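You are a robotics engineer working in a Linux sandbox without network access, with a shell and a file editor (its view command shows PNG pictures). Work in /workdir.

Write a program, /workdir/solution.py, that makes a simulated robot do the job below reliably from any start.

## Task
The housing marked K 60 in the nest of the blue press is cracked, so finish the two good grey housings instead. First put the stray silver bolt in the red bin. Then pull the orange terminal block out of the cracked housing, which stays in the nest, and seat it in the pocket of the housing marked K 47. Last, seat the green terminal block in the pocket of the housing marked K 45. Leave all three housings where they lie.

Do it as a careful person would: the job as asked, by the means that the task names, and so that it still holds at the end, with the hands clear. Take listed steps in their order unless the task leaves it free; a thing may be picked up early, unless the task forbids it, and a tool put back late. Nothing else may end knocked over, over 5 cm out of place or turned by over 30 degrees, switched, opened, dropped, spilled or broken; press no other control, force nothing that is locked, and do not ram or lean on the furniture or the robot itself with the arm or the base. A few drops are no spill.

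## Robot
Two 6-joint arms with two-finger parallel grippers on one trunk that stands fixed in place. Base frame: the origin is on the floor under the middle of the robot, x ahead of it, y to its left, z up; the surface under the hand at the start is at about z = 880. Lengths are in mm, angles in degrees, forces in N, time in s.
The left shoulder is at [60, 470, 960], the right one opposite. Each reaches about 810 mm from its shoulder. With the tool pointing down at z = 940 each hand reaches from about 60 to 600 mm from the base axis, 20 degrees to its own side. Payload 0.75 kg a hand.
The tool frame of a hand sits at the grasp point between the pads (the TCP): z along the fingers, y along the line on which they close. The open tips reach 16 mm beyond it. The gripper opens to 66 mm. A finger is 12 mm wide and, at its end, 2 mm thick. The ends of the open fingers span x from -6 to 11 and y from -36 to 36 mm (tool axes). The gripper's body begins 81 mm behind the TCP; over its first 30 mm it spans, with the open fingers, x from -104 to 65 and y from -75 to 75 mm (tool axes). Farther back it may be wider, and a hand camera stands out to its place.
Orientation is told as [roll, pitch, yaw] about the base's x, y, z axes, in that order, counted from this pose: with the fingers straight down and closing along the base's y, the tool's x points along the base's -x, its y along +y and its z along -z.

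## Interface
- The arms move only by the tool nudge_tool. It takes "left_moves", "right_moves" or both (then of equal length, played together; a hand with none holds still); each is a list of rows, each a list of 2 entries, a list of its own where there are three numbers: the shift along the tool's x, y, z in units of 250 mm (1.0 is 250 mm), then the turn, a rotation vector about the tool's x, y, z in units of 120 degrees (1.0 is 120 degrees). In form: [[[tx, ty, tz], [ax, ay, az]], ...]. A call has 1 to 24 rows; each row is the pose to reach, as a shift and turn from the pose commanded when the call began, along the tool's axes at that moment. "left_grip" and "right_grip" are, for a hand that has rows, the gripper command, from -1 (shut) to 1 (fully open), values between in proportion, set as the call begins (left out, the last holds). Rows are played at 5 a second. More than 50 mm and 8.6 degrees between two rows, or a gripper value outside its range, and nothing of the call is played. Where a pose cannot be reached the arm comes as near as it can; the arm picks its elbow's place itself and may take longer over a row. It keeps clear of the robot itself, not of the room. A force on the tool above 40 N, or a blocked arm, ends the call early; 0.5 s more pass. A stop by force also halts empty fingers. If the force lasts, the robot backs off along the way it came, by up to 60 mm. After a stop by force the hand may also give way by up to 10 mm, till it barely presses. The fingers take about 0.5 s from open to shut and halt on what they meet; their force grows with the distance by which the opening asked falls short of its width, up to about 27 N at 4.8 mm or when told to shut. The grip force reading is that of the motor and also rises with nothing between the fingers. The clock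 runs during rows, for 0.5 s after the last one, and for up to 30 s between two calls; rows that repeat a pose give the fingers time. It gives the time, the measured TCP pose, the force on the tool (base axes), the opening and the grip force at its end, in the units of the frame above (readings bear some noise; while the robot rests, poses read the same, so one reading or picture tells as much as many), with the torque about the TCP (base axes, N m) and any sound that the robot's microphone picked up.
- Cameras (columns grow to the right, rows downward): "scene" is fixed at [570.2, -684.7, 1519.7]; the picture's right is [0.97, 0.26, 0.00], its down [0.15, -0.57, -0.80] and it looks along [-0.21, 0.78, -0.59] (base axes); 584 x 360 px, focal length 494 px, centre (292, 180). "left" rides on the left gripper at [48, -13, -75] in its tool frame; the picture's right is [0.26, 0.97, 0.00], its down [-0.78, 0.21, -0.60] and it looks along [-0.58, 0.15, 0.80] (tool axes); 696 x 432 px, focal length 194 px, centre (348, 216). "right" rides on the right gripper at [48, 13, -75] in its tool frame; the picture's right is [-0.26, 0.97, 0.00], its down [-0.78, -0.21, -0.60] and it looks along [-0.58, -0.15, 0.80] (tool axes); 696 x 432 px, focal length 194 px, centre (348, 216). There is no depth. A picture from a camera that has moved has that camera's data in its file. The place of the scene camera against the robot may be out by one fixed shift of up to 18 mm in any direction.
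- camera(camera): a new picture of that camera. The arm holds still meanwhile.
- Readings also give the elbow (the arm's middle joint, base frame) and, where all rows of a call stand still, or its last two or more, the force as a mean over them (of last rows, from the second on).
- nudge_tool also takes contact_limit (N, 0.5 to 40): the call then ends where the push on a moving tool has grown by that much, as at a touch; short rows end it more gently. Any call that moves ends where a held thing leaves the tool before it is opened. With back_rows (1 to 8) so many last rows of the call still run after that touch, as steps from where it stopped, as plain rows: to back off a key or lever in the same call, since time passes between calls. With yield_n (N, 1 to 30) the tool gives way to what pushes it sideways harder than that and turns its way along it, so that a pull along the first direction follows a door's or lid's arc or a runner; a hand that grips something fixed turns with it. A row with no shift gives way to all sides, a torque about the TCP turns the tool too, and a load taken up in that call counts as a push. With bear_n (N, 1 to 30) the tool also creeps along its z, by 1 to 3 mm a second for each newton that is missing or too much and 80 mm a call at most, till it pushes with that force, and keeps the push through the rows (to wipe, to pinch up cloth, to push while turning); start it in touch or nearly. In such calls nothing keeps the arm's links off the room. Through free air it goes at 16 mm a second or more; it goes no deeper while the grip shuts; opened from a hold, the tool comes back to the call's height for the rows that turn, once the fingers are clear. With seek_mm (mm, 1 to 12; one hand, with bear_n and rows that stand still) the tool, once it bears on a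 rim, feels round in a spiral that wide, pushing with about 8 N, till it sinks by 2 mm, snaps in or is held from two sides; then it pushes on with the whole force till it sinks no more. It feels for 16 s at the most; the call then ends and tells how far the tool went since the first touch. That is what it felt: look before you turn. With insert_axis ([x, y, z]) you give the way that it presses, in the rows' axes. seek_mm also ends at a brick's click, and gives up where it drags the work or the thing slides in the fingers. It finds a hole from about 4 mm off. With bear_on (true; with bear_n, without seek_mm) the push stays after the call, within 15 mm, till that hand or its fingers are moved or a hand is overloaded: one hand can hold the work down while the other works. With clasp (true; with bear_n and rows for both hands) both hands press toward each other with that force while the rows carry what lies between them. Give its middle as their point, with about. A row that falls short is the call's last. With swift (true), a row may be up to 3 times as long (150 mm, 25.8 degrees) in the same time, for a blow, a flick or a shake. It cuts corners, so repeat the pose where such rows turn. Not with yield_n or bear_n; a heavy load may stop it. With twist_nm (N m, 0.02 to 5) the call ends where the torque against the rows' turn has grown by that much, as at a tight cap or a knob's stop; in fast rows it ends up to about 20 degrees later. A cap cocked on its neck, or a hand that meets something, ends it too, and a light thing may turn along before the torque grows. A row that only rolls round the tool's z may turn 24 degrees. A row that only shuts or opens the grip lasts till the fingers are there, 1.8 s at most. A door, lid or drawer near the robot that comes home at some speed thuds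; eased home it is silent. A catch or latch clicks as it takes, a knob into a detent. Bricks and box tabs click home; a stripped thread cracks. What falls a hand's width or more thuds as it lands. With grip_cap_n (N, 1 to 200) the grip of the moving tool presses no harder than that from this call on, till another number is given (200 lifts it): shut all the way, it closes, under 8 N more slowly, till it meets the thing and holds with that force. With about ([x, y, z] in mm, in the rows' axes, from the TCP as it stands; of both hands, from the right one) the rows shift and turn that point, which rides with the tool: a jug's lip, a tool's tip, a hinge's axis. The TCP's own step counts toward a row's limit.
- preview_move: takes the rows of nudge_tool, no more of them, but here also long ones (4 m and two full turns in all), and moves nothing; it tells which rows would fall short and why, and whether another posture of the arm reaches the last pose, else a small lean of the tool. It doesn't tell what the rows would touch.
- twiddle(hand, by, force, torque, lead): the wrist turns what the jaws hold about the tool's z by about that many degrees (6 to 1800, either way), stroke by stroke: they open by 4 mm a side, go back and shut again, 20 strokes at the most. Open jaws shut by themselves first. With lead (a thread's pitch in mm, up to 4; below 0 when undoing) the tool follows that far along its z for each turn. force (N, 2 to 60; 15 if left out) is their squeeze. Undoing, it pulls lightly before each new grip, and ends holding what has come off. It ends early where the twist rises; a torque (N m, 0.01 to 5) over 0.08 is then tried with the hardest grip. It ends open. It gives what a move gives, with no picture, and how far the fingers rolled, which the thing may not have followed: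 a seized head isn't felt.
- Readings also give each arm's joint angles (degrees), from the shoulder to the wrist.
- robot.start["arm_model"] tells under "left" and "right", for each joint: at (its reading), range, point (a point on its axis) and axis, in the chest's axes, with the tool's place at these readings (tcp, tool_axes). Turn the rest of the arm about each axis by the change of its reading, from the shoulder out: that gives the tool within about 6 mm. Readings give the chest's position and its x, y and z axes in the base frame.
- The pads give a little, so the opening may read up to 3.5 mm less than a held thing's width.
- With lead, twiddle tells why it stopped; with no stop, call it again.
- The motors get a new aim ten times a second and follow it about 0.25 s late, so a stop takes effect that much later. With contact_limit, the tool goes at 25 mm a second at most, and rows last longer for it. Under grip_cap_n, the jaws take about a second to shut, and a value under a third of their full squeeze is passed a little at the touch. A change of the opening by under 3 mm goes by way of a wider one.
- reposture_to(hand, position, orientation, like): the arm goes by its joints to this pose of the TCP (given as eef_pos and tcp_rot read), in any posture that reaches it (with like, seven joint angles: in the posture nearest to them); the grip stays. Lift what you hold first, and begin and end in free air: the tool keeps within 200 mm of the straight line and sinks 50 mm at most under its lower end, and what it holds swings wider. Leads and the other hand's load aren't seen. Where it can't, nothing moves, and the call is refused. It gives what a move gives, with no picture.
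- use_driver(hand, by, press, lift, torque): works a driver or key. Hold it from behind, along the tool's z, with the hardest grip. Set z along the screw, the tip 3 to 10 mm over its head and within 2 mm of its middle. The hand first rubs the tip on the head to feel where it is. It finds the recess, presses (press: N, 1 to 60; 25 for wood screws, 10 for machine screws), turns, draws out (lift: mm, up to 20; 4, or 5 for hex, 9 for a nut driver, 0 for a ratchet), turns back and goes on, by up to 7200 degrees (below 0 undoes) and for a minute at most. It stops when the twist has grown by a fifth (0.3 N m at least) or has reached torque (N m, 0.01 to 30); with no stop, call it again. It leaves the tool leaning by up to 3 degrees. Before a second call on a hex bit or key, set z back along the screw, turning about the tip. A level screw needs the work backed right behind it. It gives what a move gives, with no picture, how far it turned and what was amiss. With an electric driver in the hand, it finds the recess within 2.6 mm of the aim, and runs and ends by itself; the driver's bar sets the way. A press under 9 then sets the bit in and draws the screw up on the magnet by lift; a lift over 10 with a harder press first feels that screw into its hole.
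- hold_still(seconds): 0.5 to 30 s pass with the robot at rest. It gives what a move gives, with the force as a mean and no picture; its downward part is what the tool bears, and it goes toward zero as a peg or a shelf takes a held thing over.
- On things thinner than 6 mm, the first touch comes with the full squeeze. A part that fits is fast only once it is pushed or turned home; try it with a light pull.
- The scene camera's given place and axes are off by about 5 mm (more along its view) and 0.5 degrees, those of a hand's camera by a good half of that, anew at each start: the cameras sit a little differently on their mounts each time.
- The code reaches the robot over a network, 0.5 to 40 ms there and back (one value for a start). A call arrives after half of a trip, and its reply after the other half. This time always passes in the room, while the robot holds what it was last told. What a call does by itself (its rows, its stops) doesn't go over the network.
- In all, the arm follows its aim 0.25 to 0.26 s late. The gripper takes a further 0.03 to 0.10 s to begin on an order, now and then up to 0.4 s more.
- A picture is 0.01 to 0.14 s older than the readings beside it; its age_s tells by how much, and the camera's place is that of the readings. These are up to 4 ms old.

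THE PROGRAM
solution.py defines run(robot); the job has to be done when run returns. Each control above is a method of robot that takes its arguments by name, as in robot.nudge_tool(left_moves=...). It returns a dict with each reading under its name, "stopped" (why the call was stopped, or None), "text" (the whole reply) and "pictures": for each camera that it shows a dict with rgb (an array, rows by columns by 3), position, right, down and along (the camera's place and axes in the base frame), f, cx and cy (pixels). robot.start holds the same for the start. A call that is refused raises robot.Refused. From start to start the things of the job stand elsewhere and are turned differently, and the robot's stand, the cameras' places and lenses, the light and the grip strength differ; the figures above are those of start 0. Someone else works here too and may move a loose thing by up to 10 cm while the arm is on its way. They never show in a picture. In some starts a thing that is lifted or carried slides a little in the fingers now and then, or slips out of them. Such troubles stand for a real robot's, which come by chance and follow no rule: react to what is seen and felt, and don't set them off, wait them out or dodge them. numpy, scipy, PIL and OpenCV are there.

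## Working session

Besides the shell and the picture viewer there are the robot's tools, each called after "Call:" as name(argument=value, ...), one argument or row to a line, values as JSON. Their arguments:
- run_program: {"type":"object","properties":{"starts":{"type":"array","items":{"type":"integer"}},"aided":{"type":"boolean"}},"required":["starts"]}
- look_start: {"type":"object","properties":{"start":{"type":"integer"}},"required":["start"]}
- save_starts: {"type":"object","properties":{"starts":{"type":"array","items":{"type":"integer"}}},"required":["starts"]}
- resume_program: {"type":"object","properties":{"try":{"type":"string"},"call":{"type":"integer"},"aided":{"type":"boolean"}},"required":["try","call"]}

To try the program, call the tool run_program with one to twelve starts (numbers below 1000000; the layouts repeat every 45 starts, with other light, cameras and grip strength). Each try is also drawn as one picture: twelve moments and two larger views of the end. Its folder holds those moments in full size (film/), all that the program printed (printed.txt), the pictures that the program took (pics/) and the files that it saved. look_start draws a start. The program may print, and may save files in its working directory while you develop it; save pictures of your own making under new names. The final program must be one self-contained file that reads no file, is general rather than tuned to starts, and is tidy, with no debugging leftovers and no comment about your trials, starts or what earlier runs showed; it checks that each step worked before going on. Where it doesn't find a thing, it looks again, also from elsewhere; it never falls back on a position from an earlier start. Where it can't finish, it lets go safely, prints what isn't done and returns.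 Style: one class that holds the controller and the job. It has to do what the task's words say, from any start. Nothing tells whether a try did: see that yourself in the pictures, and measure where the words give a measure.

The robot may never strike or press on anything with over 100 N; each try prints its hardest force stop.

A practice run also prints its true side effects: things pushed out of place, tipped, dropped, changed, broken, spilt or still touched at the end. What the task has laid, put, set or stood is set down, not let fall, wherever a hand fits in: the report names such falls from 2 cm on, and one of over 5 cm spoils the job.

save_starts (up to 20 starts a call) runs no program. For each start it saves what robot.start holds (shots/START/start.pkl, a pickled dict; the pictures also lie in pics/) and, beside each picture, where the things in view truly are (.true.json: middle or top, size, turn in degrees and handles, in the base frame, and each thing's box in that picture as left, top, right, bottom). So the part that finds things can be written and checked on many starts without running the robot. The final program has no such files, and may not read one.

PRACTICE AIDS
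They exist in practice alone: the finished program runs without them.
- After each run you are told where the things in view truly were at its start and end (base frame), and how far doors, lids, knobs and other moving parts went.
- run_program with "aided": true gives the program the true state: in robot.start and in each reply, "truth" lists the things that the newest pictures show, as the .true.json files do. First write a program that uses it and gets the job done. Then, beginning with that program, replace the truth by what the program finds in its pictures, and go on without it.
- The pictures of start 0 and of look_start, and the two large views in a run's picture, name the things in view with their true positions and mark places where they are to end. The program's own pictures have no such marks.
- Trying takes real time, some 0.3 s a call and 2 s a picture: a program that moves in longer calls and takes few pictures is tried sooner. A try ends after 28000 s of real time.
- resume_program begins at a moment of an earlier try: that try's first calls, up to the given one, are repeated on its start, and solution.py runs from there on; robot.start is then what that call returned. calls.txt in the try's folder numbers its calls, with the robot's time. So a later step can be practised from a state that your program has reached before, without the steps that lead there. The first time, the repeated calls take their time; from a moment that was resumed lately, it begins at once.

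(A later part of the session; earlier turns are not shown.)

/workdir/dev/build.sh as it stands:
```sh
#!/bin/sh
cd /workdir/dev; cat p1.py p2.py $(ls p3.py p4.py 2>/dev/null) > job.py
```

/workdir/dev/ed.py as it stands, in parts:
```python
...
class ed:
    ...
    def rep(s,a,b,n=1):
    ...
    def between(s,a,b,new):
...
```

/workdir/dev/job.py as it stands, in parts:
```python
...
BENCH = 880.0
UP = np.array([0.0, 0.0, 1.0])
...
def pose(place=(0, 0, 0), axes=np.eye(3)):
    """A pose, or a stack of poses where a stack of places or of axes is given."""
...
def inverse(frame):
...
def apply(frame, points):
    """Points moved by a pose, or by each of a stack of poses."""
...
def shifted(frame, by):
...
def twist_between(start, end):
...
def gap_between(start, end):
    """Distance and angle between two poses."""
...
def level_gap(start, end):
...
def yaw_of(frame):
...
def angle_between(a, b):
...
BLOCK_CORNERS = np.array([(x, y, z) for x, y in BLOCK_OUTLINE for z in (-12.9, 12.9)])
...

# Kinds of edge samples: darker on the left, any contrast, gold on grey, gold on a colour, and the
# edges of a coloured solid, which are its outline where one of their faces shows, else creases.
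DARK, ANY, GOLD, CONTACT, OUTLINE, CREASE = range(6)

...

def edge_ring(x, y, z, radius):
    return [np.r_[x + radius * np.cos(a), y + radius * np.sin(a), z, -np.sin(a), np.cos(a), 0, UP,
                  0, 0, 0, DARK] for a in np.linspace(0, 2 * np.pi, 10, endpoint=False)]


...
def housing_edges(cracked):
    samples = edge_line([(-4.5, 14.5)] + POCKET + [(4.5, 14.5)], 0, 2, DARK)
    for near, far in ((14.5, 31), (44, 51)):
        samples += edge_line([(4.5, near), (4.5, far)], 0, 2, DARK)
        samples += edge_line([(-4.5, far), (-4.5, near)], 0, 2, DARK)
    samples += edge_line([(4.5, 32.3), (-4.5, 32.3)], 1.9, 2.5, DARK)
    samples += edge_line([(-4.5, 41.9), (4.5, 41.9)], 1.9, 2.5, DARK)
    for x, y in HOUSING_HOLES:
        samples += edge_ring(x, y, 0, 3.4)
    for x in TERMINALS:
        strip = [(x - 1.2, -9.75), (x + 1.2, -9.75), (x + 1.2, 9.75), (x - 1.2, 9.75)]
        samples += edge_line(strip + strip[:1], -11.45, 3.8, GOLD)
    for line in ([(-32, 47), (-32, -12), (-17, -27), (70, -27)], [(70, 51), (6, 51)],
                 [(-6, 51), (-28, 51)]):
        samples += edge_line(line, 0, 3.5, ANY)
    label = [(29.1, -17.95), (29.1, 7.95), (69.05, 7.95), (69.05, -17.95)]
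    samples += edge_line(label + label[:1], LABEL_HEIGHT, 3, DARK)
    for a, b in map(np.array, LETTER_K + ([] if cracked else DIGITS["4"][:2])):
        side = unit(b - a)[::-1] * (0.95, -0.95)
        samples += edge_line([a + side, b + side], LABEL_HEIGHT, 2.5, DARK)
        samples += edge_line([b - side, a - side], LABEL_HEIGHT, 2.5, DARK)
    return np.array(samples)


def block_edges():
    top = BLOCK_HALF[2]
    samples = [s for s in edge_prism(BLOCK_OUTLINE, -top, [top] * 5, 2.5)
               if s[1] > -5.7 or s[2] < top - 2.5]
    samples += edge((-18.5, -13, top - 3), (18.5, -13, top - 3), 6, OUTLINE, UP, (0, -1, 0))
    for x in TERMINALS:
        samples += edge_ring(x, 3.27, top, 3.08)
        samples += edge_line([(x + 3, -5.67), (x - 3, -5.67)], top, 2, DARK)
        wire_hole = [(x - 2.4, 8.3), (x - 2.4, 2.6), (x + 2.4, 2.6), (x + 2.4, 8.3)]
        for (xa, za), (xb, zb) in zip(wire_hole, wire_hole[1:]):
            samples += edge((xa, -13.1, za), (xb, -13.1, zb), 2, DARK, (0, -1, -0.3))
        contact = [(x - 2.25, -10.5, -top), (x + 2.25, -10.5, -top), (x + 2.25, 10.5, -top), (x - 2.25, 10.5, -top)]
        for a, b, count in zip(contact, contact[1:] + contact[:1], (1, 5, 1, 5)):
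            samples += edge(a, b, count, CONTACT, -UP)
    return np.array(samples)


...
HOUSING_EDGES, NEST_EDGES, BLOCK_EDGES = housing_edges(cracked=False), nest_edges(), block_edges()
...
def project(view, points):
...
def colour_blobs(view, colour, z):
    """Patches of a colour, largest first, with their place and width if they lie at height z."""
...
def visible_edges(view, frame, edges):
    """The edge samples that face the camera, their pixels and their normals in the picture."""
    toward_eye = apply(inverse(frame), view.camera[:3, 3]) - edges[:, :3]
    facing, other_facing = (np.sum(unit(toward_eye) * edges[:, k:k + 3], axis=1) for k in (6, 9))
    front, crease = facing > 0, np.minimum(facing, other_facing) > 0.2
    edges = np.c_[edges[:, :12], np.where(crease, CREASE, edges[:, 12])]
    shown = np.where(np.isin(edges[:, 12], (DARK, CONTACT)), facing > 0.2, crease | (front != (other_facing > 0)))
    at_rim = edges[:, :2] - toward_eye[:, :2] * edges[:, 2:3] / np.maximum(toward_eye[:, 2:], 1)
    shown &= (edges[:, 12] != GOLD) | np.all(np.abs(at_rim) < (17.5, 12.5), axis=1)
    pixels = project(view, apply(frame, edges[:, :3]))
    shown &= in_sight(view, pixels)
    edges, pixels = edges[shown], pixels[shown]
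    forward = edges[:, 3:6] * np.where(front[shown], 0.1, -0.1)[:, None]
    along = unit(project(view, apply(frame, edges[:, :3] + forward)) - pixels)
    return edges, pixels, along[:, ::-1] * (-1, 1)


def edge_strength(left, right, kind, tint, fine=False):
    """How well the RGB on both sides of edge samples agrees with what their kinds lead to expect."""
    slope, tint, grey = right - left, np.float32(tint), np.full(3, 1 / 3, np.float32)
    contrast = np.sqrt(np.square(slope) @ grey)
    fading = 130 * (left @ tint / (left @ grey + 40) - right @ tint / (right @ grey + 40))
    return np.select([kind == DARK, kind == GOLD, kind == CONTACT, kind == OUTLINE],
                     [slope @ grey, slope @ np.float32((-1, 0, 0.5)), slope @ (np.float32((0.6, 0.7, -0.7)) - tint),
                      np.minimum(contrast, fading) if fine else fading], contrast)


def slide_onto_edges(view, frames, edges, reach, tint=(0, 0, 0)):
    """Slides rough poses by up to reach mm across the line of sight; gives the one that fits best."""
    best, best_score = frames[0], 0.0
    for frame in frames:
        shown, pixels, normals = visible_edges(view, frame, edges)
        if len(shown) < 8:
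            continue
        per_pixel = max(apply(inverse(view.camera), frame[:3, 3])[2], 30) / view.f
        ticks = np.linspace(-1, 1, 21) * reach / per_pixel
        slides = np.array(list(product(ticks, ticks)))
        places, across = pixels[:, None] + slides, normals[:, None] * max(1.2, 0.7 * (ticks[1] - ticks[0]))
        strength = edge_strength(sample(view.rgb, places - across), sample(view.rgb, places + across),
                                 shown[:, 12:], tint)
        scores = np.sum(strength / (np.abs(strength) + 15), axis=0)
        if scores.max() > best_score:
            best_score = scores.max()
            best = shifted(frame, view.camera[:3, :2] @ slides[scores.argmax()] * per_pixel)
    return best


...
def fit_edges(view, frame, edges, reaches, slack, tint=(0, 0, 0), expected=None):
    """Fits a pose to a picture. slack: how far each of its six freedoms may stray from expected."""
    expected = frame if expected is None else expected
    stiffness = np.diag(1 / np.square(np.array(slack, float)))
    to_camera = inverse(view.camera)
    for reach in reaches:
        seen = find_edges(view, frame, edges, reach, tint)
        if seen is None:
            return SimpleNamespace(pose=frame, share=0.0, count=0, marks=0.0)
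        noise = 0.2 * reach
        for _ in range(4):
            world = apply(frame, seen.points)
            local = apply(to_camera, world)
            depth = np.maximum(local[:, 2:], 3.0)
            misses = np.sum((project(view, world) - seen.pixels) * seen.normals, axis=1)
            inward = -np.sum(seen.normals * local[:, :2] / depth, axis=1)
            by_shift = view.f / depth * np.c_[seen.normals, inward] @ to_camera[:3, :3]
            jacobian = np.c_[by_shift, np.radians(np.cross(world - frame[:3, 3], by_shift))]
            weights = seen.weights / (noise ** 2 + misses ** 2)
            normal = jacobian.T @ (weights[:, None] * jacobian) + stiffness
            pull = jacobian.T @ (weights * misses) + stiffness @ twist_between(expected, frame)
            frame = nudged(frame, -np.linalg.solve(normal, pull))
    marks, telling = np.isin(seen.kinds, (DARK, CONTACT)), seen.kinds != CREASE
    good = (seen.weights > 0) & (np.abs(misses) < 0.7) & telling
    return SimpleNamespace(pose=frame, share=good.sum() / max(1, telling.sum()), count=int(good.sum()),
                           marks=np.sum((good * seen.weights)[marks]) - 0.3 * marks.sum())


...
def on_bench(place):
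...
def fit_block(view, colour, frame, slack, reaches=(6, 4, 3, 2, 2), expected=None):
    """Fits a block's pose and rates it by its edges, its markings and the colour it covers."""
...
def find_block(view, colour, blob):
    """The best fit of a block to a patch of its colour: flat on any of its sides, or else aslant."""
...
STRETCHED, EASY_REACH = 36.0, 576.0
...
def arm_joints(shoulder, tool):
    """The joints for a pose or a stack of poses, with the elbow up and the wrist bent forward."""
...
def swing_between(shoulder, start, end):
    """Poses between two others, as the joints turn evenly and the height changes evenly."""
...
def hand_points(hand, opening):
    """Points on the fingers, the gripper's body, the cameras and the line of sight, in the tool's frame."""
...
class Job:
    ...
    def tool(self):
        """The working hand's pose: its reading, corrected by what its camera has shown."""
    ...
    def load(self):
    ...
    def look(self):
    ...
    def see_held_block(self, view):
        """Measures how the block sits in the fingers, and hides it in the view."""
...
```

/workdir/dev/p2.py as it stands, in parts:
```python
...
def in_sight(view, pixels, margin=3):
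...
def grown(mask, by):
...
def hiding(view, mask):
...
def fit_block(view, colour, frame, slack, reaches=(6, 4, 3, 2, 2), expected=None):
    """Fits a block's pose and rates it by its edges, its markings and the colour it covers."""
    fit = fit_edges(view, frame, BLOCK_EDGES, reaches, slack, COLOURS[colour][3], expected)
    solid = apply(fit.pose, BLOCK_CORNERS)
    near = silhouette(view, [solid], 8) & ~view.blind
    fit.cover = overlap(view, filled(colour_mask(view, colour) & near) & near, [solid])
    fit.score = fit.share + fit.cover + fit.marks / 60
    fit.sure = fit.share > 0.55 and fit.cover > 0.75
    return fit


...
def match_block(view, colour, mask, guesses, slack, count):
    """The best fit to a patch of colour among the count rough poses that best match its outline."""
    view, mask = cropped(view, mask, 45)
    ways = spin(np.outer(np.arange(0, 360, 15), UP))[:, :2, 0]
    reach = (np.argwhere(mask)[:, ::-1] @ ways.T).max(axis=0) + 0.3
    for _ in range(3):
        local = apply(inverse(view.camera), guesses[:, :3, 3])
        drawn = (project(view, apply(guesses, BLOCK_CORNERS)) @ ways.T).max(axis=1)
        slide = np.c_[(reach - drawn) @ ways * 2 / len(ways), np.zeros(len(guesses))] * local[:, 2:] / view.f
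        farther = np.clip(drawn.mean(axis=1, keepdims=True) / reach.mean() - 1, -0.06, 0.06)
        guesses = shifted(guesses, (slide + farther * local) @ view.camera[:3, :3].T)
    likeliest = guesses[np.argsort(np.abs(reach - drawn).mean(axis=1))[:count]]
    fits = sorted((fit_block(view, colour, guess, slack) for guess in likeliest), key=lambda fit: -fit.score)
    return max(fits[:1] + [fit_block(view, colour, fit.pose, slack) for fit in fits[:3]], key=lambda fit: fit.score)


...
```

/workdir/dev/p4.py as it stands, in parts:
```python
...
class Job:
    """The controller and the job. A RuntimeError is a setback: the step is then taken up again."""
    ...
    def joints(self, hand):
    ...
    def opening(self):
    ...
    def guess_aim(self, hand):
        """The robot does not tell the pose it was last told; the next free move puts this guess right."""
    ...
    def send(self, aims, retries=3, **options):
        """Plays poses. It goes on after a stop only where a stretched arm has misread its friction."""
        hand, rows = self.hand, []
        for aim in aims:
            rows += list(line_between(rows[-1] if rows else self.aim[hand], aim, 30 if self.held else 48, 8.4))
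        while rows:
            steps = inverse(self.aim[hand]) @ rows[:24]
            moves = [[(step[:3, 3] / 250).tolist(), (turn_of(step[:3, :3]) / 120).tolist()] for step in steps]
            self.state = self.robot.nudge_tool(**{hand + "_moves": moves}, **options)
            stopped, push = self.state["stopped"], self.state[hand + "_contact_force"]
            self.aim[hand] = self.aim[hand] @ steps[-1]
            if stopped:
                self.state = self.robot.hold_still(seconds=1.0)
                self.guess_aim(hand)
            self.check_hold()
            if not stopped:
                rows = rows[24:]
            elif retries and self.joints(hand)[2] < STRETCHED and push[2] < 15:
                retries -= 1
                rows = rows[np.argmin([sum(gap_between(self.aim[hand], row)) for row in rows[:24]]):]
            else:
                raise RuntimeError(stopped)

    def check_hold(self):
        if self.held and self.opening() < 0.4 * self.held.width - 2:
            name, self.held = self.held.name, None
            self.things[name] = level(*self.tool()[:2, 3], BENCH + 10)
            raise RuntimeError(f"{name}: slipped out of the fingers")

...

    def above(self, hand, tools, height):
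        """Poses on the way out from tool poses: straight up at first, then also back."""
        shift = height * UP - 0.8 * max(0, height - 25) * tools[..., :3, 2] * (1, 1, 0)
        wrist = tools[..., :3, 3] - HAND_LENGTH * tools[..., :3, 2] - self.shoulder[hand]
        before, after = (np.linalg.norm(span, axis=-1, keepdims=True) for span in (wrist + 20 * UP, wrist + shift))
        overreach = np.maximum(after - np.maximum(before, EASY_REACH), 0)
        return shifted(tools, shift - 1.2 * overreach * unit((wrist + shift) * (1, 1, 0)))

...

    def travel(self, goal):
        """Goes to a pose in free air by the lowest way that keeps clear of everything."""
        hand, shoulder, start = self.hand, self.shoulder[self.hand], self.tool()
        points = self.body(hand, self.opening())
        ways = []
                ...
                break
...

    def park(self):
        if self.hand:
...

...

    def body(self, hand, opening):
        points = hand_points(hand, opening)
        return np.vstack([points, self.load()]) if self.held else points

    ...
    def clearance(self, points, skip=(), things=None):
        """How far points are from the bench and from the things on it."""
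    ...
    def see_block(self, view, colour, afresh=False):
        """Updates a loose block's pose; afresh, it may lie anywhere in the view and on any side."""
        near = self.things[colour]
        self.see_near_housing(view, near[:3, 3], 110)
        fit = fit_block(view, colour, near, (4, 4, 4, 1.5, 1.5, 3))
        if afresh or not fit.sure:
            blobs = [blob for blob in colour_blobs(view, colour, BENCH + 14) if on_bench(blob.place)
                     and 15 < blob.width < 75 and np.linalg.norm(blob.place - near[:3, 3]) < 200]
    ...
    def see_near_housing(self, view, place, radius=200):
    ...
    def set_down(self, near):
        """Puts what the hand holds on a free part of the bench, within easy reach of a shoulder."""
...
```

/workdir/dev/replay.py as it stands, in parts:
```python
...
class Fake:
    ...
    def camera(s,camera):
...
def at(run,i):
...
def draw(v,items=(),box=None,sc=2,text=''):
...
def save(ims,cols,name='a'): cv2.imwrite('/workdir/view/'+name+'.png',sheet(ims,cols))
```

View /workdir/view/a.png

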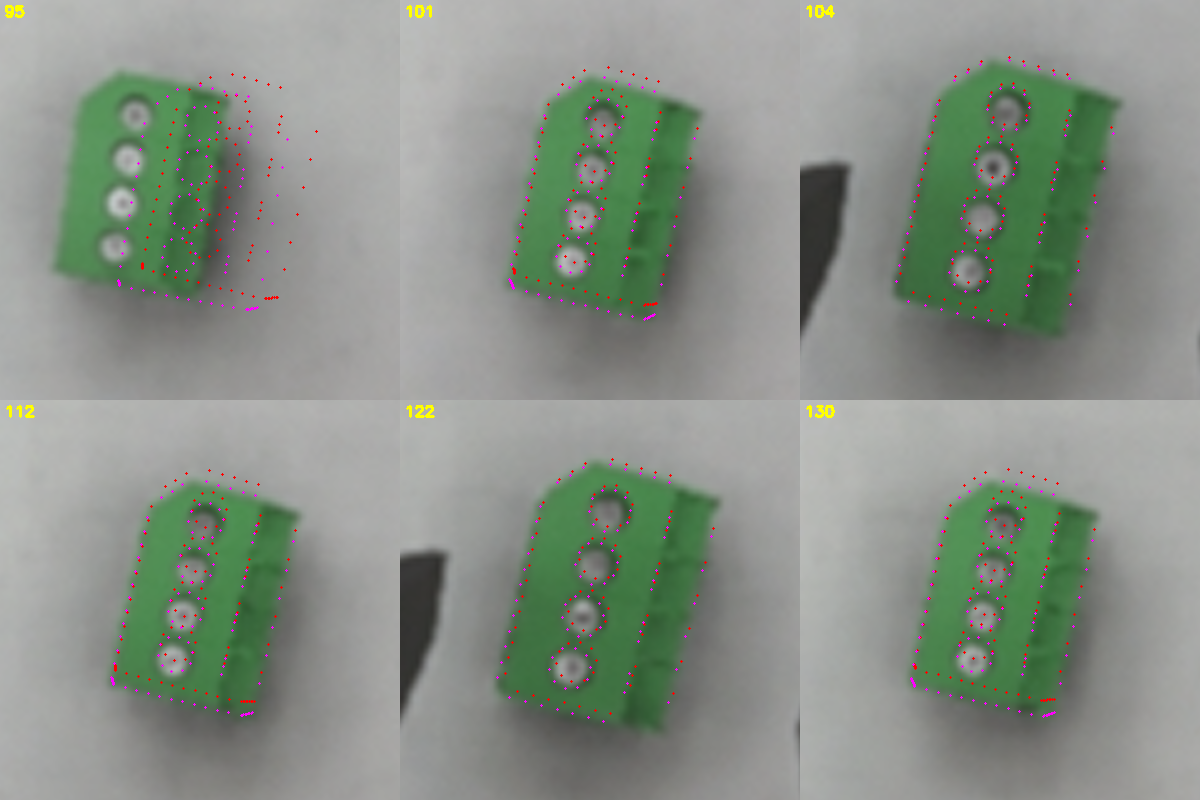

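```bash
cd /workdir/dev; cat > t28.py <<'E'
"""regression on logged block views: tracking fit, fresh fit"""
from replay import *
import re,sys,os
res={}
for run in sorted(os.listdir('../runs')):
    if run<'020' or not os.path.exists(f'../runs/{run}/trace.txt'): continue
    for l in open(f'../runs/{run}/trace.txt'):
        w=l.split()
        if len(w)<3: continue
        if w[1]=='see_block':
            i=int(w[0]); J=at(run,i); v=J.look(); col=min(('green','orange'),key=lambda c:level_gap(J.things[c],J.tool()))
            f=fit_block(v,col,J.things[col],(4,4,4,1.5,1.5,3)); r=['loose',f.share,f.cover,f.marks,f.sure]
            if J.tool()[2,3]>975:
                b=[b for b in colour_blobs(v,col,894) if on_bench(b.place) and 15<b.width<75]
                if b:
                    g=find_block(v,col,b[0]); T=[x for x in load(run)[i][2]['truth'] if x['name']=='terminal block' and np.linalg.norm(np.array(x['centre'])-g.pose[:3,3])<40]
                    if T: r+=[g.sure and g.marks>=6, abs((yaw_of(g.pose)-T[0]['yaw']+180)%360-180)<12 and abs(angle_between(g.pose[:3,2],UP)-T[0]['tilt'])<12,g.marks]
            res[run,i]=r
        if w[1]=='see_held_block':
            i=int(w[0]); J=at(run,i); v=J.look(); s=J.see_held_block(v); v=J.look(); f=fit_block(v,J.held.name,J.tool()@J.held.pose,(3,3,3,4,4,4))
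            res[run,i]=['held',f.share,f.cover,f.marks,s,J.held.pose]
pickle.dump(res,open(sys.argv[1],'wb'))
for k in('loose','held'):
    a=np.array([r[1:5] for r in res.values() if r[0]==k],float); print(k,len(a),a.mean(0))
a=np.array([r[5:] for r in res.values() if r[0]=='loose' and len(r)>5],float); print(len(a),a.mean(0),'wrong accepted',[(k,r[-1]) for k,r in res.items() if r[0]=='loose' and len(r)>5 and r[5] and not r[6]])
E
time python t28.py /tmp/b0.pkl
cat > /tmp/e.py <<'E'
from ed import ed
with ed('p1.py') as e:
    e.rep('''# Kinds of edge samples: darker on the left, any contrast, gold on grey, gold on a colour, and the
# edges of a coloured solid, which are its outline where one of their faces shows, else creases.
DARK, ANY, GOLD, CONTACT, OUTLINE, CREASE = range(6)''','''# Kinds of edge samples, by what lies on their left and right: dark and light, any contrast, gold
# and grey, gold and a colour, dark or shiny and a colour. The edges of a coloured solid are its
# outline where only one of their faces shows, and creases where both do.
DARK, ANY, GOLD, CONTACT, SCREW, OUTLINE, CREASE = range(7)
MARKINGS = (DARK, CONTACT, SCREW)''')
    e.rep('def edge_ring(x, y, z, radius):','def edge_ring(x, y, z, radius, kind):')
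    e.rep('0, 0, 0, DARK] for a','0, 0, 0, kind] for a')
    e.rep('edge_ring(x, y, 0, 3.4)','edge_ring(x, y, 0, 3.4, DARK)')
    e.rep('edge_ring(x, 3.27, top, 3.08)','edge_ring(x, 3.27, top, 3.08, SCREW)')
with ed('p2.py') as e:
    e.rep('np.isin(edges[:, 12], (DARK, CONTACT))','np.isin(edges[:, 12], MARKINGS)')
    e.rep('np.isin(seen.kinds, (DARK, CONTACT))','np.isin(seen.kinds, MARKINGS)')
    e.between('    return np.select([kind == DARK','\n\n\ndef slide_onto','''    strengths = {DARK: slope @ grey,
                 GOLD: slope @ np.float32((-1, 0, 0.5)),
                 CONTACT: slope @ (np.float32((0.6, 0.7, -0.7)) - tint),
                 SCREW: np.maximum(slope @ grey, slope @ tint),
                 OUTLINE: np.minimum(contrast, fading) if fine else fading}
    return np.select([kind == key for key in strengths], list(strengths.values()), contrast)''')
E
cat ed.py; PYTHONPATH=. python /tmp/e.py; sh build.sh; grep -n -A14 "^def edge_strength" job.py; time python t28.py /tmp/b1.pkl
```

```text
loose 268 [ 0.57  0.8  11.09  0.67]
held 374 [ 0.67  0.93 17.83  0.98]
113 [ 0.74  0.74 17.1 ] wrong accepted [(('021_start15', 151), np.float64(14.8)), (('021_start6', 158), np.float64(21.484693908691405)), (('021_start6', 161), np.float64(22.972288513183592))]
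"""tiny edit helper: with ed('p4.py') as e: e.rep(a,b); e.between(a,b,new)"""
class ed:
    def __init__(s,f): s.f='/workdir/dev/'+f; s.s=open(s.f).read()
    def __enter__(s): return s
    def __exit__(s,t,*a):
        if t is None: open(s.f,'w').write(s.s)
    def rep(s,a,b,n=1):
        assert s.s.count(a)==1 or (n==0 and a in s.s),(s.s.count(a),a)
        s.s=s.s.replace(a,b)
    def between(s,a,b,new):
        i=s.s.index(a); j=s.s.index(b,i+1); s.s=s.s[:i]+new+s.s[j:]
391:def edge_strength(left, right, kind, tint, fine=False):
392-    """How well the RGB on both sides of edge samples agrees with what their kinds lead to expect."""
393-    slope, tint, grey = right - left, np.float32(tint), np.full(3, 1 / 3, np.float32)
394-    contrast = np.sqrt(np.square(slope) @ grey)
395-    fading = 130 * (left @ tint / (left @ grey + 40) - right @ tint / (right @ grey + 40))
396-    strengths = {DARK: slope @ grey,
397-                 GOLD: slope @ np.float32((-1, 0, 0.5)),
398-                 CONTACT: slope @ (np.float32((0.6, 0.7, -0.7)) - tint),
399-                 SCREW: np.maximum(slope @ grey, slope @ tint),
400-                 OUTLINE: np.minimum(contrast, fading) if fine else fading}
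401-    return np.select([kind == key for key in strengths], list(strengths.values()), contrast)
402-
403-
404-def slide_onto_edges(view, frames, edges, reach, tint=(0, 0, 0)):
405-    """Slides rough poses by up to reach mm across the line of sight; gives the one that fits best."""
loose 268 [ 0.59  0.8  13.95  0.69]
held 374 [ 0.72  0.93 22.03  0.99]
112 [ 0.8   0.8  19.82] wrong accepted [(('021_start15', 151), np.float64(14.8)), (('021_start6', 158), np.float64(21.484693908691405)), (('021_start6', 161), np.float64(22.972288513183592))]
real	2m14.650s
user	2m14.205s
sys	0m0.519s

real	1m53.999s
user	1m53.682s
sys	0m0.472s
```

```bash
cd /workdir/dev; cat > t29.py <<'E'
from replay import *
import sys
a=pickle.load(open('/tmp/b0.pkl','rb')); b=pickle.load(open('/tmp/b1.pkl','rb'))
d=np.array([twist_between(a[k][5],b[k][5]) for k in a if a[k][0]=='held']); print(d.mean(0),d.std(0))
bad=[k for k,r in b.items() if r[0]=='loose' and len(r)>5 and not (r[5] and r[6])]
ims=[]
for run,i in bad:
    J=at(run,i); v=J.look(); col=min(('green','orange'),key=lambda c:level_gap(J.things[c],J.tool()))
    bl=[b for b in colour_blobs(v,col,894) if on_bench(b.place) and 15<b.width<75]
    g=find_block(v,col,bl[0]); T=[x for x in load(run)[i][2]['truth'] if x['name']=='terminal block' and np.linalg.norm(np.array(x['centre'])-g.pose[:3,3])<40][0]
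    print(run,i,'%.2f %.2f %.1f'%(g.share,g.cover,g.marks),round(yaw_of(g.pose)),round(angle_between(g.pose[:3,2],UP)),'true',T['yaw'],T['tilt'])
    c=np.clip(project(v,g.pose[:3,3]),45,(650,385)); ims.append(draw(v,[(g.pose,BLOCK_EDGES,(255,0,255))],(c[0]-45,c[1]-45,c[0]+45,c[1]+45),2,run[2:]+' %d'%i))
save(ims,7)
E
python t29.py
```

```text
[-0.    0.01  0.02 -0.03  0.03 -0.02] [0.18 0.15 0.29 0.57 0.54 0.32]
021_start0 298 0.46 0.79 0.0 41 51 true -59.0 0
021_start0 310 0.51 0.77 0.0 109 50 true -59.0 0
021_start0 316 0.48 0.76 0.0 108 50 true -59.0 0
021_start0 328 0.43 0.79 7.7 118 40 true -59.0 0
021_start0 334 0.42 0.72 6.8 117 41 true -59.0 0
021_start0 346 0.42 0.81 1.9 113 43 true -59.0 0
021_start0 352 0.49 0.77 0.0 110 50 true -59.0 0
021_start0 358 0.47 0.76 0.0 109 52 true -59.0 0
021_start0 364 0.56 0.73 0.0 112 50 true -59.0 0
021_start0 370 0.48 0.75 0.0 43 49 true -59.0 0
021_start0 376 0.58 0.74 0.0 113 51 true -59.0 0
021_start0 394 0.51 0.75 0.0 45 49 true -59.0 0
021_start15 151 0.66 0.93 14.8 25 83 true 24.0 0
021_start6 130 0.75 0.91 0.0 85 88 true 117.0 90
021_start6 132 0.87 0.91 0.0 130 90 true 117.0 90
021_start6 134 0.83 0.91 0.0 119 90 true 117.0 90
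021_start6 137 0.71 0.90 0.0 51 91 true 117.0 90
021_start6 141 0.70 0.90 1.3 -99 90 true 117.0 90
021_start6 143 0.94 0.91 0.0 127 90 true 117.0 90
021_start6 145 0.92 0.89 0.0 -47 91 true 117.0 90
021_start6 148 0.79 0.90 0.0 55 92 true 117.0 90
021_start6 151 0.83 0.93 0.0 117 90 true 117.0 90
021_start6 153 0.73 0.90 -1.7 -115 90 true 117.0 90
021_start6 158 0.80 0.92 21.5 38 91 true 117.0 90
021_start6 161 0.77 0.94 23.0 -25 90 true 117.0 90
```

View /workdir/view/a.png

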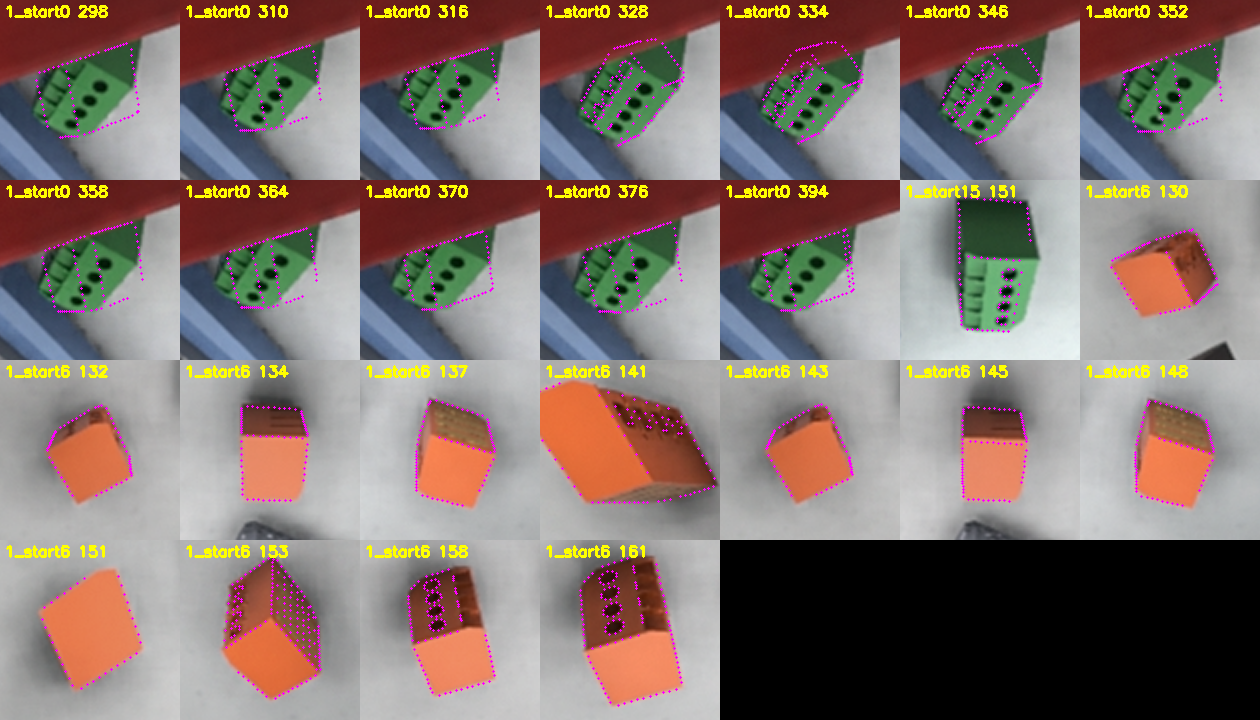

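```bash
cd /workdir/dev; cat > t30.py <<'E'
from replay import *
J=at('021_start15',151); v=J.look(); col='green'
bl=[b for b in colour_blobs(v,col,894) if on_bench(b.place) and 15<b.width<75]
f0=job.fit_block
def fb(view,c,g,s,*a):
    f=f0(view,c,g,s,*a); 
    if f.score>1.5 or (g[2,2]>0.9 and abs(yaw_of(g)-24)<30): print(round(yaw_of(g)),round(angle_between(g[:3,2],UP)),g[:3,3],'->',round(yaw_of(f.pose)),round(angle_between(f.pose[:3,2],UP)),f.pose[:3,3],'%.2f %.2f %.1f %.2f'%(f.share,f.cover,f.marks,f.score))
    return f
job.fit_block=fb
g=job.find_block(v,col,bl[0])
E
python t30.py; ./tr 021_start15 148 165
```

```text
30 0 [574.51 -29.16 887.2 ] -> 24 1 [571.31 -32.64 891.9 ] 0.63 0.94 9.4 1.73
-165 90 [576.32 -28.11 884.21] -> -158 89 [572.5  -31.22 890.06] 0.56 0.95 0.0 1.50
15 90 [576.69 -28.11 883.94] -> 25 83 [572.04 -32.79 891.22] 0.54 0.93 9.8 1.64
30 90 [575.99 -28.28 884.9 ] -> 25 83 [572.03 -32.83 891.18] 0.53 0.91 9.8 1.61
-150 90 [575.85 -28.34 884.96] -> -157 89 [571.47 -32.32 891.71] 0.62 0.94 0.0 1.56
105 90 [569.02 -33.41 889.1 ] -> 89 85 [560.72 -40.38 900.59] 0.60 0.90 0.0 1.50
15 90 [572.4  -32.47 891.94] -> 23 92 [570.53 -33.33 893.36] 0.62 0.93 0.0 1.54
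15 0 [575.55 -28.79 885.84] -> 24 2 [571.29 -32.69 891.93] 0.62 0.94 8.4 1.70
24 1 [571.31 -32.64 891.9 ] -> 24 1 [571.25 -32.75 891.99] 0.66 0.94 11.4 1.79
24 2 [571.29 -32.69 891.93] -> 24 1 [571.35 -32.69 891.88] 0.63 0.94 8.4 1.70
25 83 [572.04 -32.79 891.22] -> 25 82 [572.12 -32.53 891.04] 0.66 0.93 12.8 1.80
22 95 [576.58 -27.94 883.95] -> 25 82 [572.05 -32.39 891.01] 0.66 0.93 13.8 1.82
31 13 [574.28 -29.11 887.22] -> 24 2 [571.19 -32.79 892.06] 0.64 0.94 10.4 1.76
29 8 [572.46 -31.24 890.39] -> 24 2 [571.25 -32.7  891.96] 0.61 0.94 5.4 1.64
-154 93 [573.62 -30.46 888.35] -> -154 85 [567.01 -36.16 897.82] 0.62 0.93 0.0 1.55
32 12 [574.42 -28.96 886.79] -> 24 1 [571.19 -32.82 892.07] 0.63 0.93 9.4 1.72
-168 79 [567.17 -35.47 894.82] -> -176 81 [562.17 -38.77 900.32] 0.59 0.92 0.0 1.51
107 77 [567.02 -34.64 891.35] -> 102 81 [560.26 -39.77 900.87] 0.60 0.92 0.0 1.52
21 7 [573.92 -30.32 888.37] -> 24 1 [571.28 -32.7  891.95] 0.63 0.94 9.4 1.73
23 17 [576.36 -27.63 884.  ] -> 23 14 [571.55 -32.05 890.63] 0.43 0.94 -4.6 1.29
-119 100 [565.64 -36.3  894.56] -> -125 98 [561.21 -39.72 901.94] 0.63 0.92 0.0 1.54
66 82 [566.48 -35.45 892.12] -> 52 85 [558.79 -42.12 902.93] 0.67 0.91 0.0 1.57
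-152 97 [573.38 -30.58 888.7 ] -> -156 89 [570.16 -33.56 893.6 ] 0.65 0.93 0.0 1.58
25 82 [572.05 -32.39 891.01] -> 25 83 [571.81 -32.88 891.47] 0.66 0.93 14.8 1.83
24 2 [571.19 -32.79 892.06] -> 24 2 [571.29 -32.68 891.93] 0.66 0.94 10.4 1.78
24 1 [571.28 -32.7  891.95] -> 24 2 [571.36 -32.46 891.75] 0.66 0.95 11.4 1.80
149 travel <538 -70 1008.4 y-135 t135> err [-0.2 2.6 -2.1] q [39 39 62 7 34 -8]
151 find_block -> {pose=<572 -33 891.5 y25 t83> share=0.66 count=52 marks=14.80 cover=0.93 score=1.83 sure=True}
151 see_block True <573 -33 892.1 y26 t83> [0.66 76 11]
151 > pick green (green) t=192
151 best_grasp green (green) -> {hand=left pose=<0 -18 13.2 y90 t155> opening=51.00 cost=3.91}
151 > park t=192
152 travel <313 -470 1126.2 y180 t180> err [2.2 1.3 1. ] q [ 0 -7 85 -1 101 5]
153 travel <551 10 991.9 y115 t122> err [ 0.3 2.2 -0.3] q [-36 47 56 -50 33 61]
154 find_block -> {pose=<580 -31 893.5 y23 t2> share=0.86 count=90 marks=25.57 cover=0.93 score=2.21 sure=True}
154 see_block True <578 -31 893.2 y23 t1> [0.81 87 22]
154 best_grasp green (green) -> {hand=left pose=<-2 13 16.6 y-80 t135> opening=54.33 cost=3.33}
156 travel <553 5 990.0 y-57 t136> err [ 0.6 1.3 -0.7] q [ -40 52 40 -17 46 -155]
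157 see_block True <580 -31 892.7 y25 t1> [0.88 92 30]
157 best_grasp green (green) -> {hand=left pose=<-2 13 16.6 y-80 t135> opening=54.33 cost=3.21}
159 move <564 -9 959.5 y-56 t136> 15 err [0. 1.9 3. ] q [ -41 57 36 -16 44 -156]
160 see_block True <579 -32 892.9 y25 t1> [0.91 96 29]
161 move <570 -20 934.7 y-56 t136> 15 err [-1. -1.4 1.2] q [ -42 63 31 -14 44 -158]
162 see_block True <579 -32 893.0 y25 t1> [0.79 83 24]
163 move <571 -21 919.8 y-56 t136> 15 err [0.3 0.4 0.8] q [ -41 63 33 -15 42 -157]
164 see_block True <578 -32 892.9 y25 t1> [0.79 83 26]
165 move <571 -21 909.7 y-56 t136> 5 err [ 0.4 -1.1 0.8] q [ -41 64 34 -16 40 -155]
```

```bash
cd /workdir/dev; ./sm 022_start2 | head -40; ./tr 022_start2 14 36; ./sm 022_start0 | head -40
```

```text
 1 TRUE bolt [ 424 -160 899 -118 64]
 1 TRUE terminal block [652 161 893 -23 0]
 1 TRUE switch housing [ 434 283 892 -169 0]
 18 > pick bolt (bolt) t=38
 35 XX bin_bolt bolt: slipped out of the fingers
 36 !! nudge_tool ['stopped in row 1 (right hand): the held thing left the tool; the comma
 37 XX travel stopped in row 1 (right hand): the held thing left the tool; the commanded p
 40 TRUE bolt [ 513 -152 886 87 120]
 52 > pick bolt (bolt) t=92
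 79 TRUE bolt [425 -17 890 62 120]
 79 > pull_orange t=130
 82 > pick orange (orange,K 60) t=135
 82 > slide_bin [-62.8 16.8 0. ] t=135
 82 > pick bin () t=135
 98 TRUE bolt [363 -2 890 62 120]
 98 TRUE red reject bin [368 4 920 -85 0]
115 > set_down [ 59.9 -469.9 959.8] t=169
125 TRUE terminal block [ 517 -370 893 -165 0]
125 > pick orange (orange) t=192
141 > insert K 47 t=207
172 TRUE terminal block [ 418 -209 901 -90 0]
172 > slide_bin [ 63. -15.3 0. ] t=232
172 > pick bin () t=232
192 TRUE bolt [428 -15 890 62 120]
192 TRUE red reject bin [434 -10 920 -85 0]
195 > pick green (green) t=264
211 > set_down [ 59.9 470.1 959.8] t=277
221 TRUE terminal block [400 153 893 -15 0]
221 > pick green (green) t=296
235 > insert K 45 t=310
257 TRUE terminal block [ 453 296 901 -169 0]
259 cpu 28 
 14 travel <418 -207 1011.0 y-60 t180> err [-0.6 1.9 -1.3] q [ 37 28 65 0 87 -83]
 17 travel <421 -212 1011.0 y120 t180> err [-1.9 -1.1 -1.7] q [36 28 66 0 87 96]
 18 find_bolt -> ([ 423.2 -159.3 898.2 240.1 19.5],0.75)
 18 > pick bolt (bolt) t=38
 18 ranked_grasps ('bolt',) {hand=right pose=<-5 0 8.5 y-0 t160> opening=20.00 cost=1.13}
 18 ranked_grasps ('bolt', 'bin') {hand=right pose=<-5 0 8.5 y-0 t160> opening=28.00 cost=0.08}
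 19 travel <427 -153 984.5 y-120 t180> err [-0.1 -0.9 1.1] q [ 41 37 56 0 87 -19]
 20 see_bolt True <424 -160 898.1 y-118 t19> [0.79 223 100]
 20 ranked_grasps ('bolt',) {hand=right pose=<-5 -0 8.5 y-0 t161> opening=20.00 cost=0.60}
 20 ranked_grasps ('bolt', 'bin') {hand=right pose=<-5 -0 8.5 y-0 t161> opening=28.00 cost=-0.42}
 22 move <428 -153 954.5 y-118 t180> 15 err [-1.5 0.2 0.7] q [ 41 38 61 0 82 -21]
 23 see_bolt True <425 -160 898.2 y-119 t17> [0.81 210 85]
 24 move <429 -153 929.8 y-119 t178> 15 err [ 0.6 0.5 -0.5] q [ 40 38 65 0 76 -21]
 25 see_bolt True <424 -159 898.2 y-119 t16> [0.80 188 73]
 26 move <427 -152 914.9 y-119 t178> 15 err [0.4 0.2 0.1] q [ 40 38 68 1 72 -22]
 27 see_bolt True <425 -158 898.2 y-119 t16> [0.83 180 66]
 28 move <428 -152 905.0 y-119 t177> 5 err [-0.3 0.3 -0.2] q [ 40 39 69 1 70 -21]
 29 see_bolt True <425 -155 898.2 y-119 t19> [0.78 155 54]
 30 move <429 -148 904.5 y-119 t180> 5 err [-1.2 -0.3 0.1] q [ 41 41 65 0 74 -19]
 31 see_bolt True <428 -156 898.1 y-116 t20> [0.81 164 56]
 32 move <432 -149 904.4 y-116 t179> 5 err [0.2 0.2 0.3] q [ 41 42 64 0 76 -23]
 33 see_bolt True <428 -154 898.1 y-114 t22> [0.83 156 51]
 35 XX bin_bolt bolt: slipped out of the fingers
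 35 > bin_bolt t=59
 35 > find_stray_bolt t=59
 36 !! nudge_tool ['stopped in row 1 (right hand): the held thing left the tool; the commanded pose is now the measured one']
 1 TRUE bolt [ 411 -170 888 -155 60]
 1 TRUE terminal block [621 72 893 -59 0]
 1 TRUE switch housing [ 430 -231 892 -90 0]
 18 > pick bolt (bolt) t=43
 18 > slide_bin [ 0. 120. 0.] t=43
 18 > pick bin () t=43
 40 TRUE red reject bin [470 69 920 -94 0]
 62 !! nudge_tool ['stopped in row 9 (right hand): the held thing left the tool; the comma
 63 XX bin_bolt bolt: slipped out of the fingers
 67 TRUE bolt [ 410 -161 888 -145 60]
 72 > pick bolt (bolt) t=126
 94 TRUE bolt [ 485 86 889 -124 172]
 94 > pull_orange t=158
 97 > pick orange (orange,K 60) t=162
 97 > slide_bin [ 0. 120. 0.] t=162
 97 > pick bin () t=162
116 TRUE bolt [ 487 205 889 -124 172]
116 TRUE red reject bin [471 189 920 -95 0]
133 > set_down [ 60.1 -470.3 959.8] t=215
141 TRUE terminal block [ 345 -96 893 -122 0]
141 > pick orange (orange) t=234
153 > insert K 47 t=246
174 TRUE terminal block [ 422 -208 901 -90 0]
174 TRUE switch housing [ 433 -231 892 -90 0]
174 > slide_bin [ -1.7 -242.8 0. ] t=265
174 > pick bin () t=265
193 TRUE bolt [ 482 -36 889 -124 172]
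196 > pick green (green) t=302
214 > insert K 45 t=321
250 TRUE terminal block [280 159 901 -4 0]
250 TRUE switch housing [302 171 892 -4 0]
255 cpu 24 
```

```bash
cd /workdir/dev; cat t17.py; python t17.py 022_start2 20 33; python - <<'E'
from replay import *
for run,r in (('022_start2',range(32,37)),('022_start0',range(59,64))):
    log=load(run)
    for i in r:
        o=log[i][2]
        if 'right_opening' in o: print(i,log[i][0],o['right_opening'],o['right_finger_force'],o['right_eef_pos'],o['stopped'], [l for l in o['text'].split('\n') if 'sound' in l or 'heard' in l])
        if log[i][0]=='camera': print([ (x['centre'],x['yaw'],x['tilt']) for x in o['truth'] if x['name']=='bolt'])
E
```

```text
from replay import *
import sys
run=sys.argv[1]; ims=[]
for i in cams(run,int(sys.argv[2]),int(sys.argv[3])):
    J=at(run,i); v=J.look()
    t=[x for x in load(run)[i][2].get('truth',[]) if x['name']=='bolt']
    if not t: continue
    c=np.clip(project(v,np.array(t[0]['centre'])),(80,60),(616,372))
    ims.append(draw(v,[],(c[0]//1-80,c[1]//1-60,c[0]//1+80,c[1]//1+60),2,i))
save(ims[:16],4)
32 nudge_tool 20.2 0.0 [430.1, -151.0, 905.8] None []
[([424.0, -160.0, 899.0], -118.0, 64)]
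34 nudge_tool 8.6 21.1 [430.1, -150.8, 905.8] None []
35 nudge_tool 0.1 16.1 [429.8, -148.4, 996.8] None []
36 nudge_tool 0.1 16.2 [429.3, -148.7, 997.0] stopped in row 1 (right hand): the held thing left the tool; the commanded pose is now the measured one []
59 nudge_tool 20.0 0.1 [416.4, -156.7, 898.5] None []
[([411.0, -170.0, 888.0], -155.0, 60)]
61 nudge_tool 8.5 27.1 [416.8, -156.5, 898.4] None []
62 nudge_tool 0.0 20.7 [409.9, -136.3, 979.2] stopped in row 9 (right hand): the held thing left the tool; the commanded pose is now the measured one []
63 hold_still 0.0 20.5 [410.1, -136.8, 979.1] None []
```

View /workdir/view/a.png

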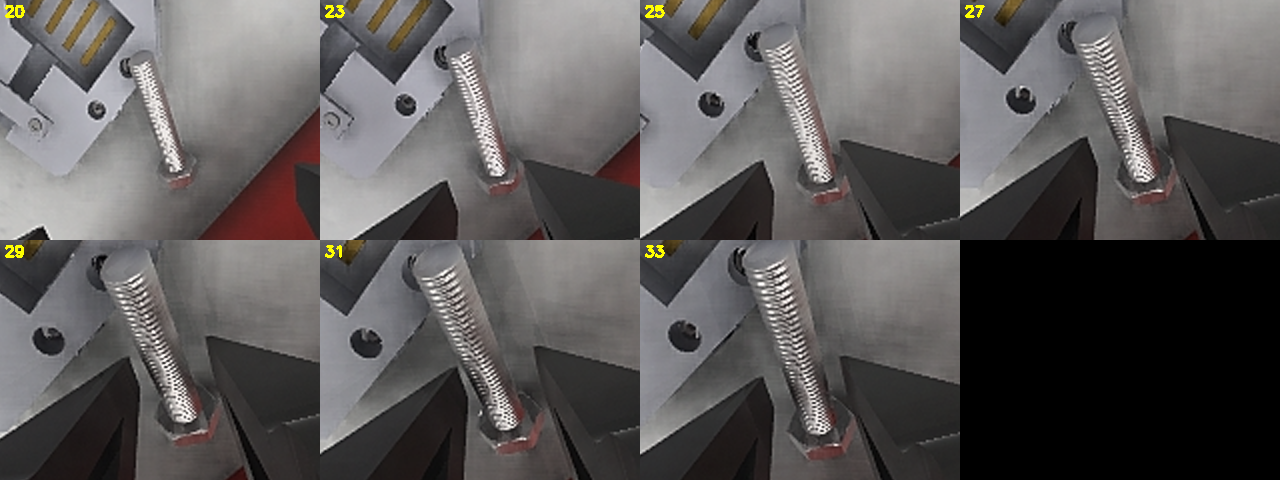

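```bash
cd /workdir/dev; cat > /tmp/e.py <<'E'
from ed import ed
with ed('p2.py') as e:
    e.rep('''    """Fits a block's pose and rates it by its edges, its markings and the colour it covers."""''','''    """Fits a block's pose and rates it by edges, markings and colour; upright wins a tie."""''')
    e.rep('fit.score = fit.share + fit.cover + fit.marks / 60','fit.score = fit.share + fit.cover + fit.marks / 60 - 0.08 * (fit.pose[2, 2] < 0.7)')
with ed('p4.py') as e:
    e.between('    def above(self','        wrist = tools','''    def above(self, hand, tools, height, straight=25):
        """Poses on the way out from tool poses: straight up at first, then also back."""
        shift = height * UP - 0.8 * max(0, height - straight) * tools[..., :3, 2] * (1, 1, 0)
''')
    e.between('    def travel(self','    def park','''    def route(self, goal, cruise, straight):
        """Poses that lead out from here up to a cruising height, across, and down to the goal."""
        hand, points, legs = self.hand, self.body(), []
        for end, rising in ((self.tool(), straight), (goal, 25)):
            lift = max(0, cruise - apply(end, points)[:, 2].min())
            legs.append([self.above(hand, end, height, rising)
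                         for height in np.linspace(0, lift, 1 + int(np.ceil(lift / 20)))])
        up, down = legs
        across = swing_between(self.shoulder[hand], up[-1], down[-1])
        return np.array([self.tool(), *up[straight >= 0:], *across, *down[::-1]])

    def travel(self, goal):
        """Goes to a pose in free air by the lowest way that keeps clear of everything."""
        options = []
        for straight, cruise in product((25, -15), range(35 if self.held else 105, 230, 20)):
            way = self.route(goal, BENCH + cruise, straight)
            places = apply(way, self.body())
            gaps = self.clearance(places).min(axis=1)
            leaving, arriving = (gaps[end] + np.abs(places - places[end]).max(axis=(1, 2)) / 5 for end in (0, -1))
            shortfall = np.max(np.minimum(30, np.minimum(leaving, arriving) - 4) - gaps)
            options.append((shortfall, gaps.min(), way))
            if shortfall <= 0:
                break
        shortfall, gap, way = min(options, key=lambda option: option[0])
        if shortfall > 5 and gap < 4:
            raise RuntimeError("no free way")
        self.follow(way[1:])

''')
    e.rep('''    def body(self, hand, opening):
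        points = hand_points(hand, opening)
''','''    def body(self):
        """Points on the working hand and on what it holds, in the tool's frame."""
        points = hand_points(self.hand, self.opening())
''')
    e.rep('self.body(hand, self.opening())','self.body()')
    e.between('            if stopped:\n','    def check_hold','''            if stopped:
                self.state = self.robot.hold_still(seconds=1.0)
                self.guess_aim(hand)
            self.check_hold()
            misread = self.joints(hand)[2] < STRETCHED and push[2] < 15
            if not stopped:
                rows = rows[24:]
            elif retries and (misread or "left the tool" in stopped):
                retries -= 1
                rows = rows[np.argmin([sum(gap_between(self.aim[hand], row)) for row in rows[:24]]):]
            else:
                raise RuntimeError(stopped)

''')
    e.rep('''        self.see_near_housing(view, near[:3, 3], 110)
''','''        self.see_near_housing(view, near[:3, 3], 110)
        for blob in colour_blobs(view, "red", BENCH + 40):
            view = hiding(view, view.blind | blob.mask & (blob.width > 90))
''')
E
PYTHONPATH=. python /tmp/e.py; sh build.sh; cat > t26.py <<'E'
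from replay import *
J=at('022_start7',61); log=load('022_start7'); 
J.state=log[62][2]
def follow(s,way): print(s.clearance(apply(way,s.body())).min(axis=1).round()); print(arm_joints(s.shoulder[s.hand],way).round()); raise SystemExit
Job.follow=follow
for i in (298,328,364):
    K=at('021_start0',i); print(K.see_block(K.look(),'green',True),yaw_of(K.things['green']))
J.set_down(J.shoulder['right'])
E
python t26.py
```

```text
False 0.0
False 0.0
False 0.0
[18. 26. 33. 26. 39. 55. 55. 40. 38. 57. 55. 46. 42. 40. 40.]
[[ 43.  60.  32. -43.  49.  57.]
 [ 44.  56.  35. -43.  50.  57.]
 [ 45.  53.  37. -43.  52.  57.]
 [ 43.  51.  38. -43.  59.  62.]
 [ 42.  50.  40. -44.  66.  68.]
 [ 41.  48.  42. -45.  72.  74.]
 [ 40.  46.  45. -47.  78.  81.]
 [ 38.  44.  49. -48.  84.  87.]
 [ 37.  43.  52. -49.  90.  94.]
 [ 36.  41.  56. -51.  95. 102.]
 [ 35.  40.  60. -52. 100. 110.]
 [ 33.  40.  64. -52.  97. 112.]
 [ 32.  40.  67. -52.  94. 114.]
 [ 31.  41.  69. -52.  91. 116.]
 [ 31.  42.  71. -52.  89. 118.]]
```

```bash
cd /workdir/dev; cat > /tmp/e.py <<'E'
from ed import ed
with ed('p2.py') as e:
    e.between('    reach = (np.argwhere(mask)','    fits = sorted((fit_block','''    pixels = np.argwhere(mask)[:, ::-1]
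    outermost = pixels[(pixels @ ways.T).argmax(axis=0)]
    reach = np.sum(outermost * ways, axis=1) + 0.3
    trust = np.where(in_sight(hiding(view, grown(view.blind, 3)), outermost), 1, 0.15)
    solver = np.linalg.pinv(np.c_[ways, np.ones(len(ways))] * trust[:, None]) * trust
    for _ in range(3):
        local = apply(inverse(view.camera), guesses[:, :3, 3])
        misses = reach - (project(view, apply(guesses, BLOCK_CORNERS)) @ ways.T).max(axis=1)
        change = misses @ solver.T
        slide = change * (1, 1, 0) * local[:, 2:] / view.f
        nearer = np.clip(change[:, 2:] / reach.mean(), -0.06, 0.06)
        guesses = shifted(guesses, (slide - nearer * local) @ view.camera[:3, :3].T)
    likeliest = guesses[np.argsort(np.abs(misses) @ trust)[:count]]
''')
E
PYTHONPATH=. python /tmp/e.py; sh build.sh; python t26.py | head -3;  python t28.py /tmp/b1.pkl
```

```text
False 0.0
False 0.0
False 0.0
loose 268 [ 0.59  0.8  13.95  0.69]
held 374 [ 0.72  0.93 22.04  0.99]
113 [ 0.8  0.8 20.1] wrong accepted [(('021_start6', 156), np.float64(24.929750823974608)), (('021_start6', 158), np.float64(21.484693908691405)), (('021_start6', 161), np.float64(22.972288513183592))]
```

```bash
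cd /workdir/dev; cat > t31.py <<'E'
from replay import *
f0=job.find_block; ims=[]
def fb(v,c,b):
    g=f0(v,c,b); print(round(yaw_of(g.pose)),round(angle_between(g.pose[:3,2],UP)),g.share,g.cover,g.marks,b.place,b.width)
    v.rgb[v.blind]*=0.4; v.rgb[b.mask]+=30
    c=np.clip(project(v,g.pose[:3,3]),45,(650,385)); ims.append(draw(v,[(g.pose,BLOCK_EDGES,(255,0,255))],(c[0]-45,c[1]-45,c[0]+45,c[1]+45),4)); return g
job.find_block=fb
for i in (298,328,364):
    K=at('021_start0',i); print(K.see_block(K.look(),'green',True),K.things['green'][:3,3])
save(ims,3)
E
python t31.py
```

```text
-61 27 0.4485981308411215 0.6762866762866763 18.336031341552733 [629.33  73.62 894.  ] 30.194608836096723
False [629.33  73.62 894.  ]
-60 12 0.48695652173913045 0.7202543142597638 18.4 [626.62  74.73 894.  ] 31.085274910749437
False [626.62  74.73 894.  ]
112 50 0.5555555555555556 0.7257328990228012 0.0 [630.16  71.95 894.  ] 28.379156481781582
False [630.16  71.95 894.  ]
```

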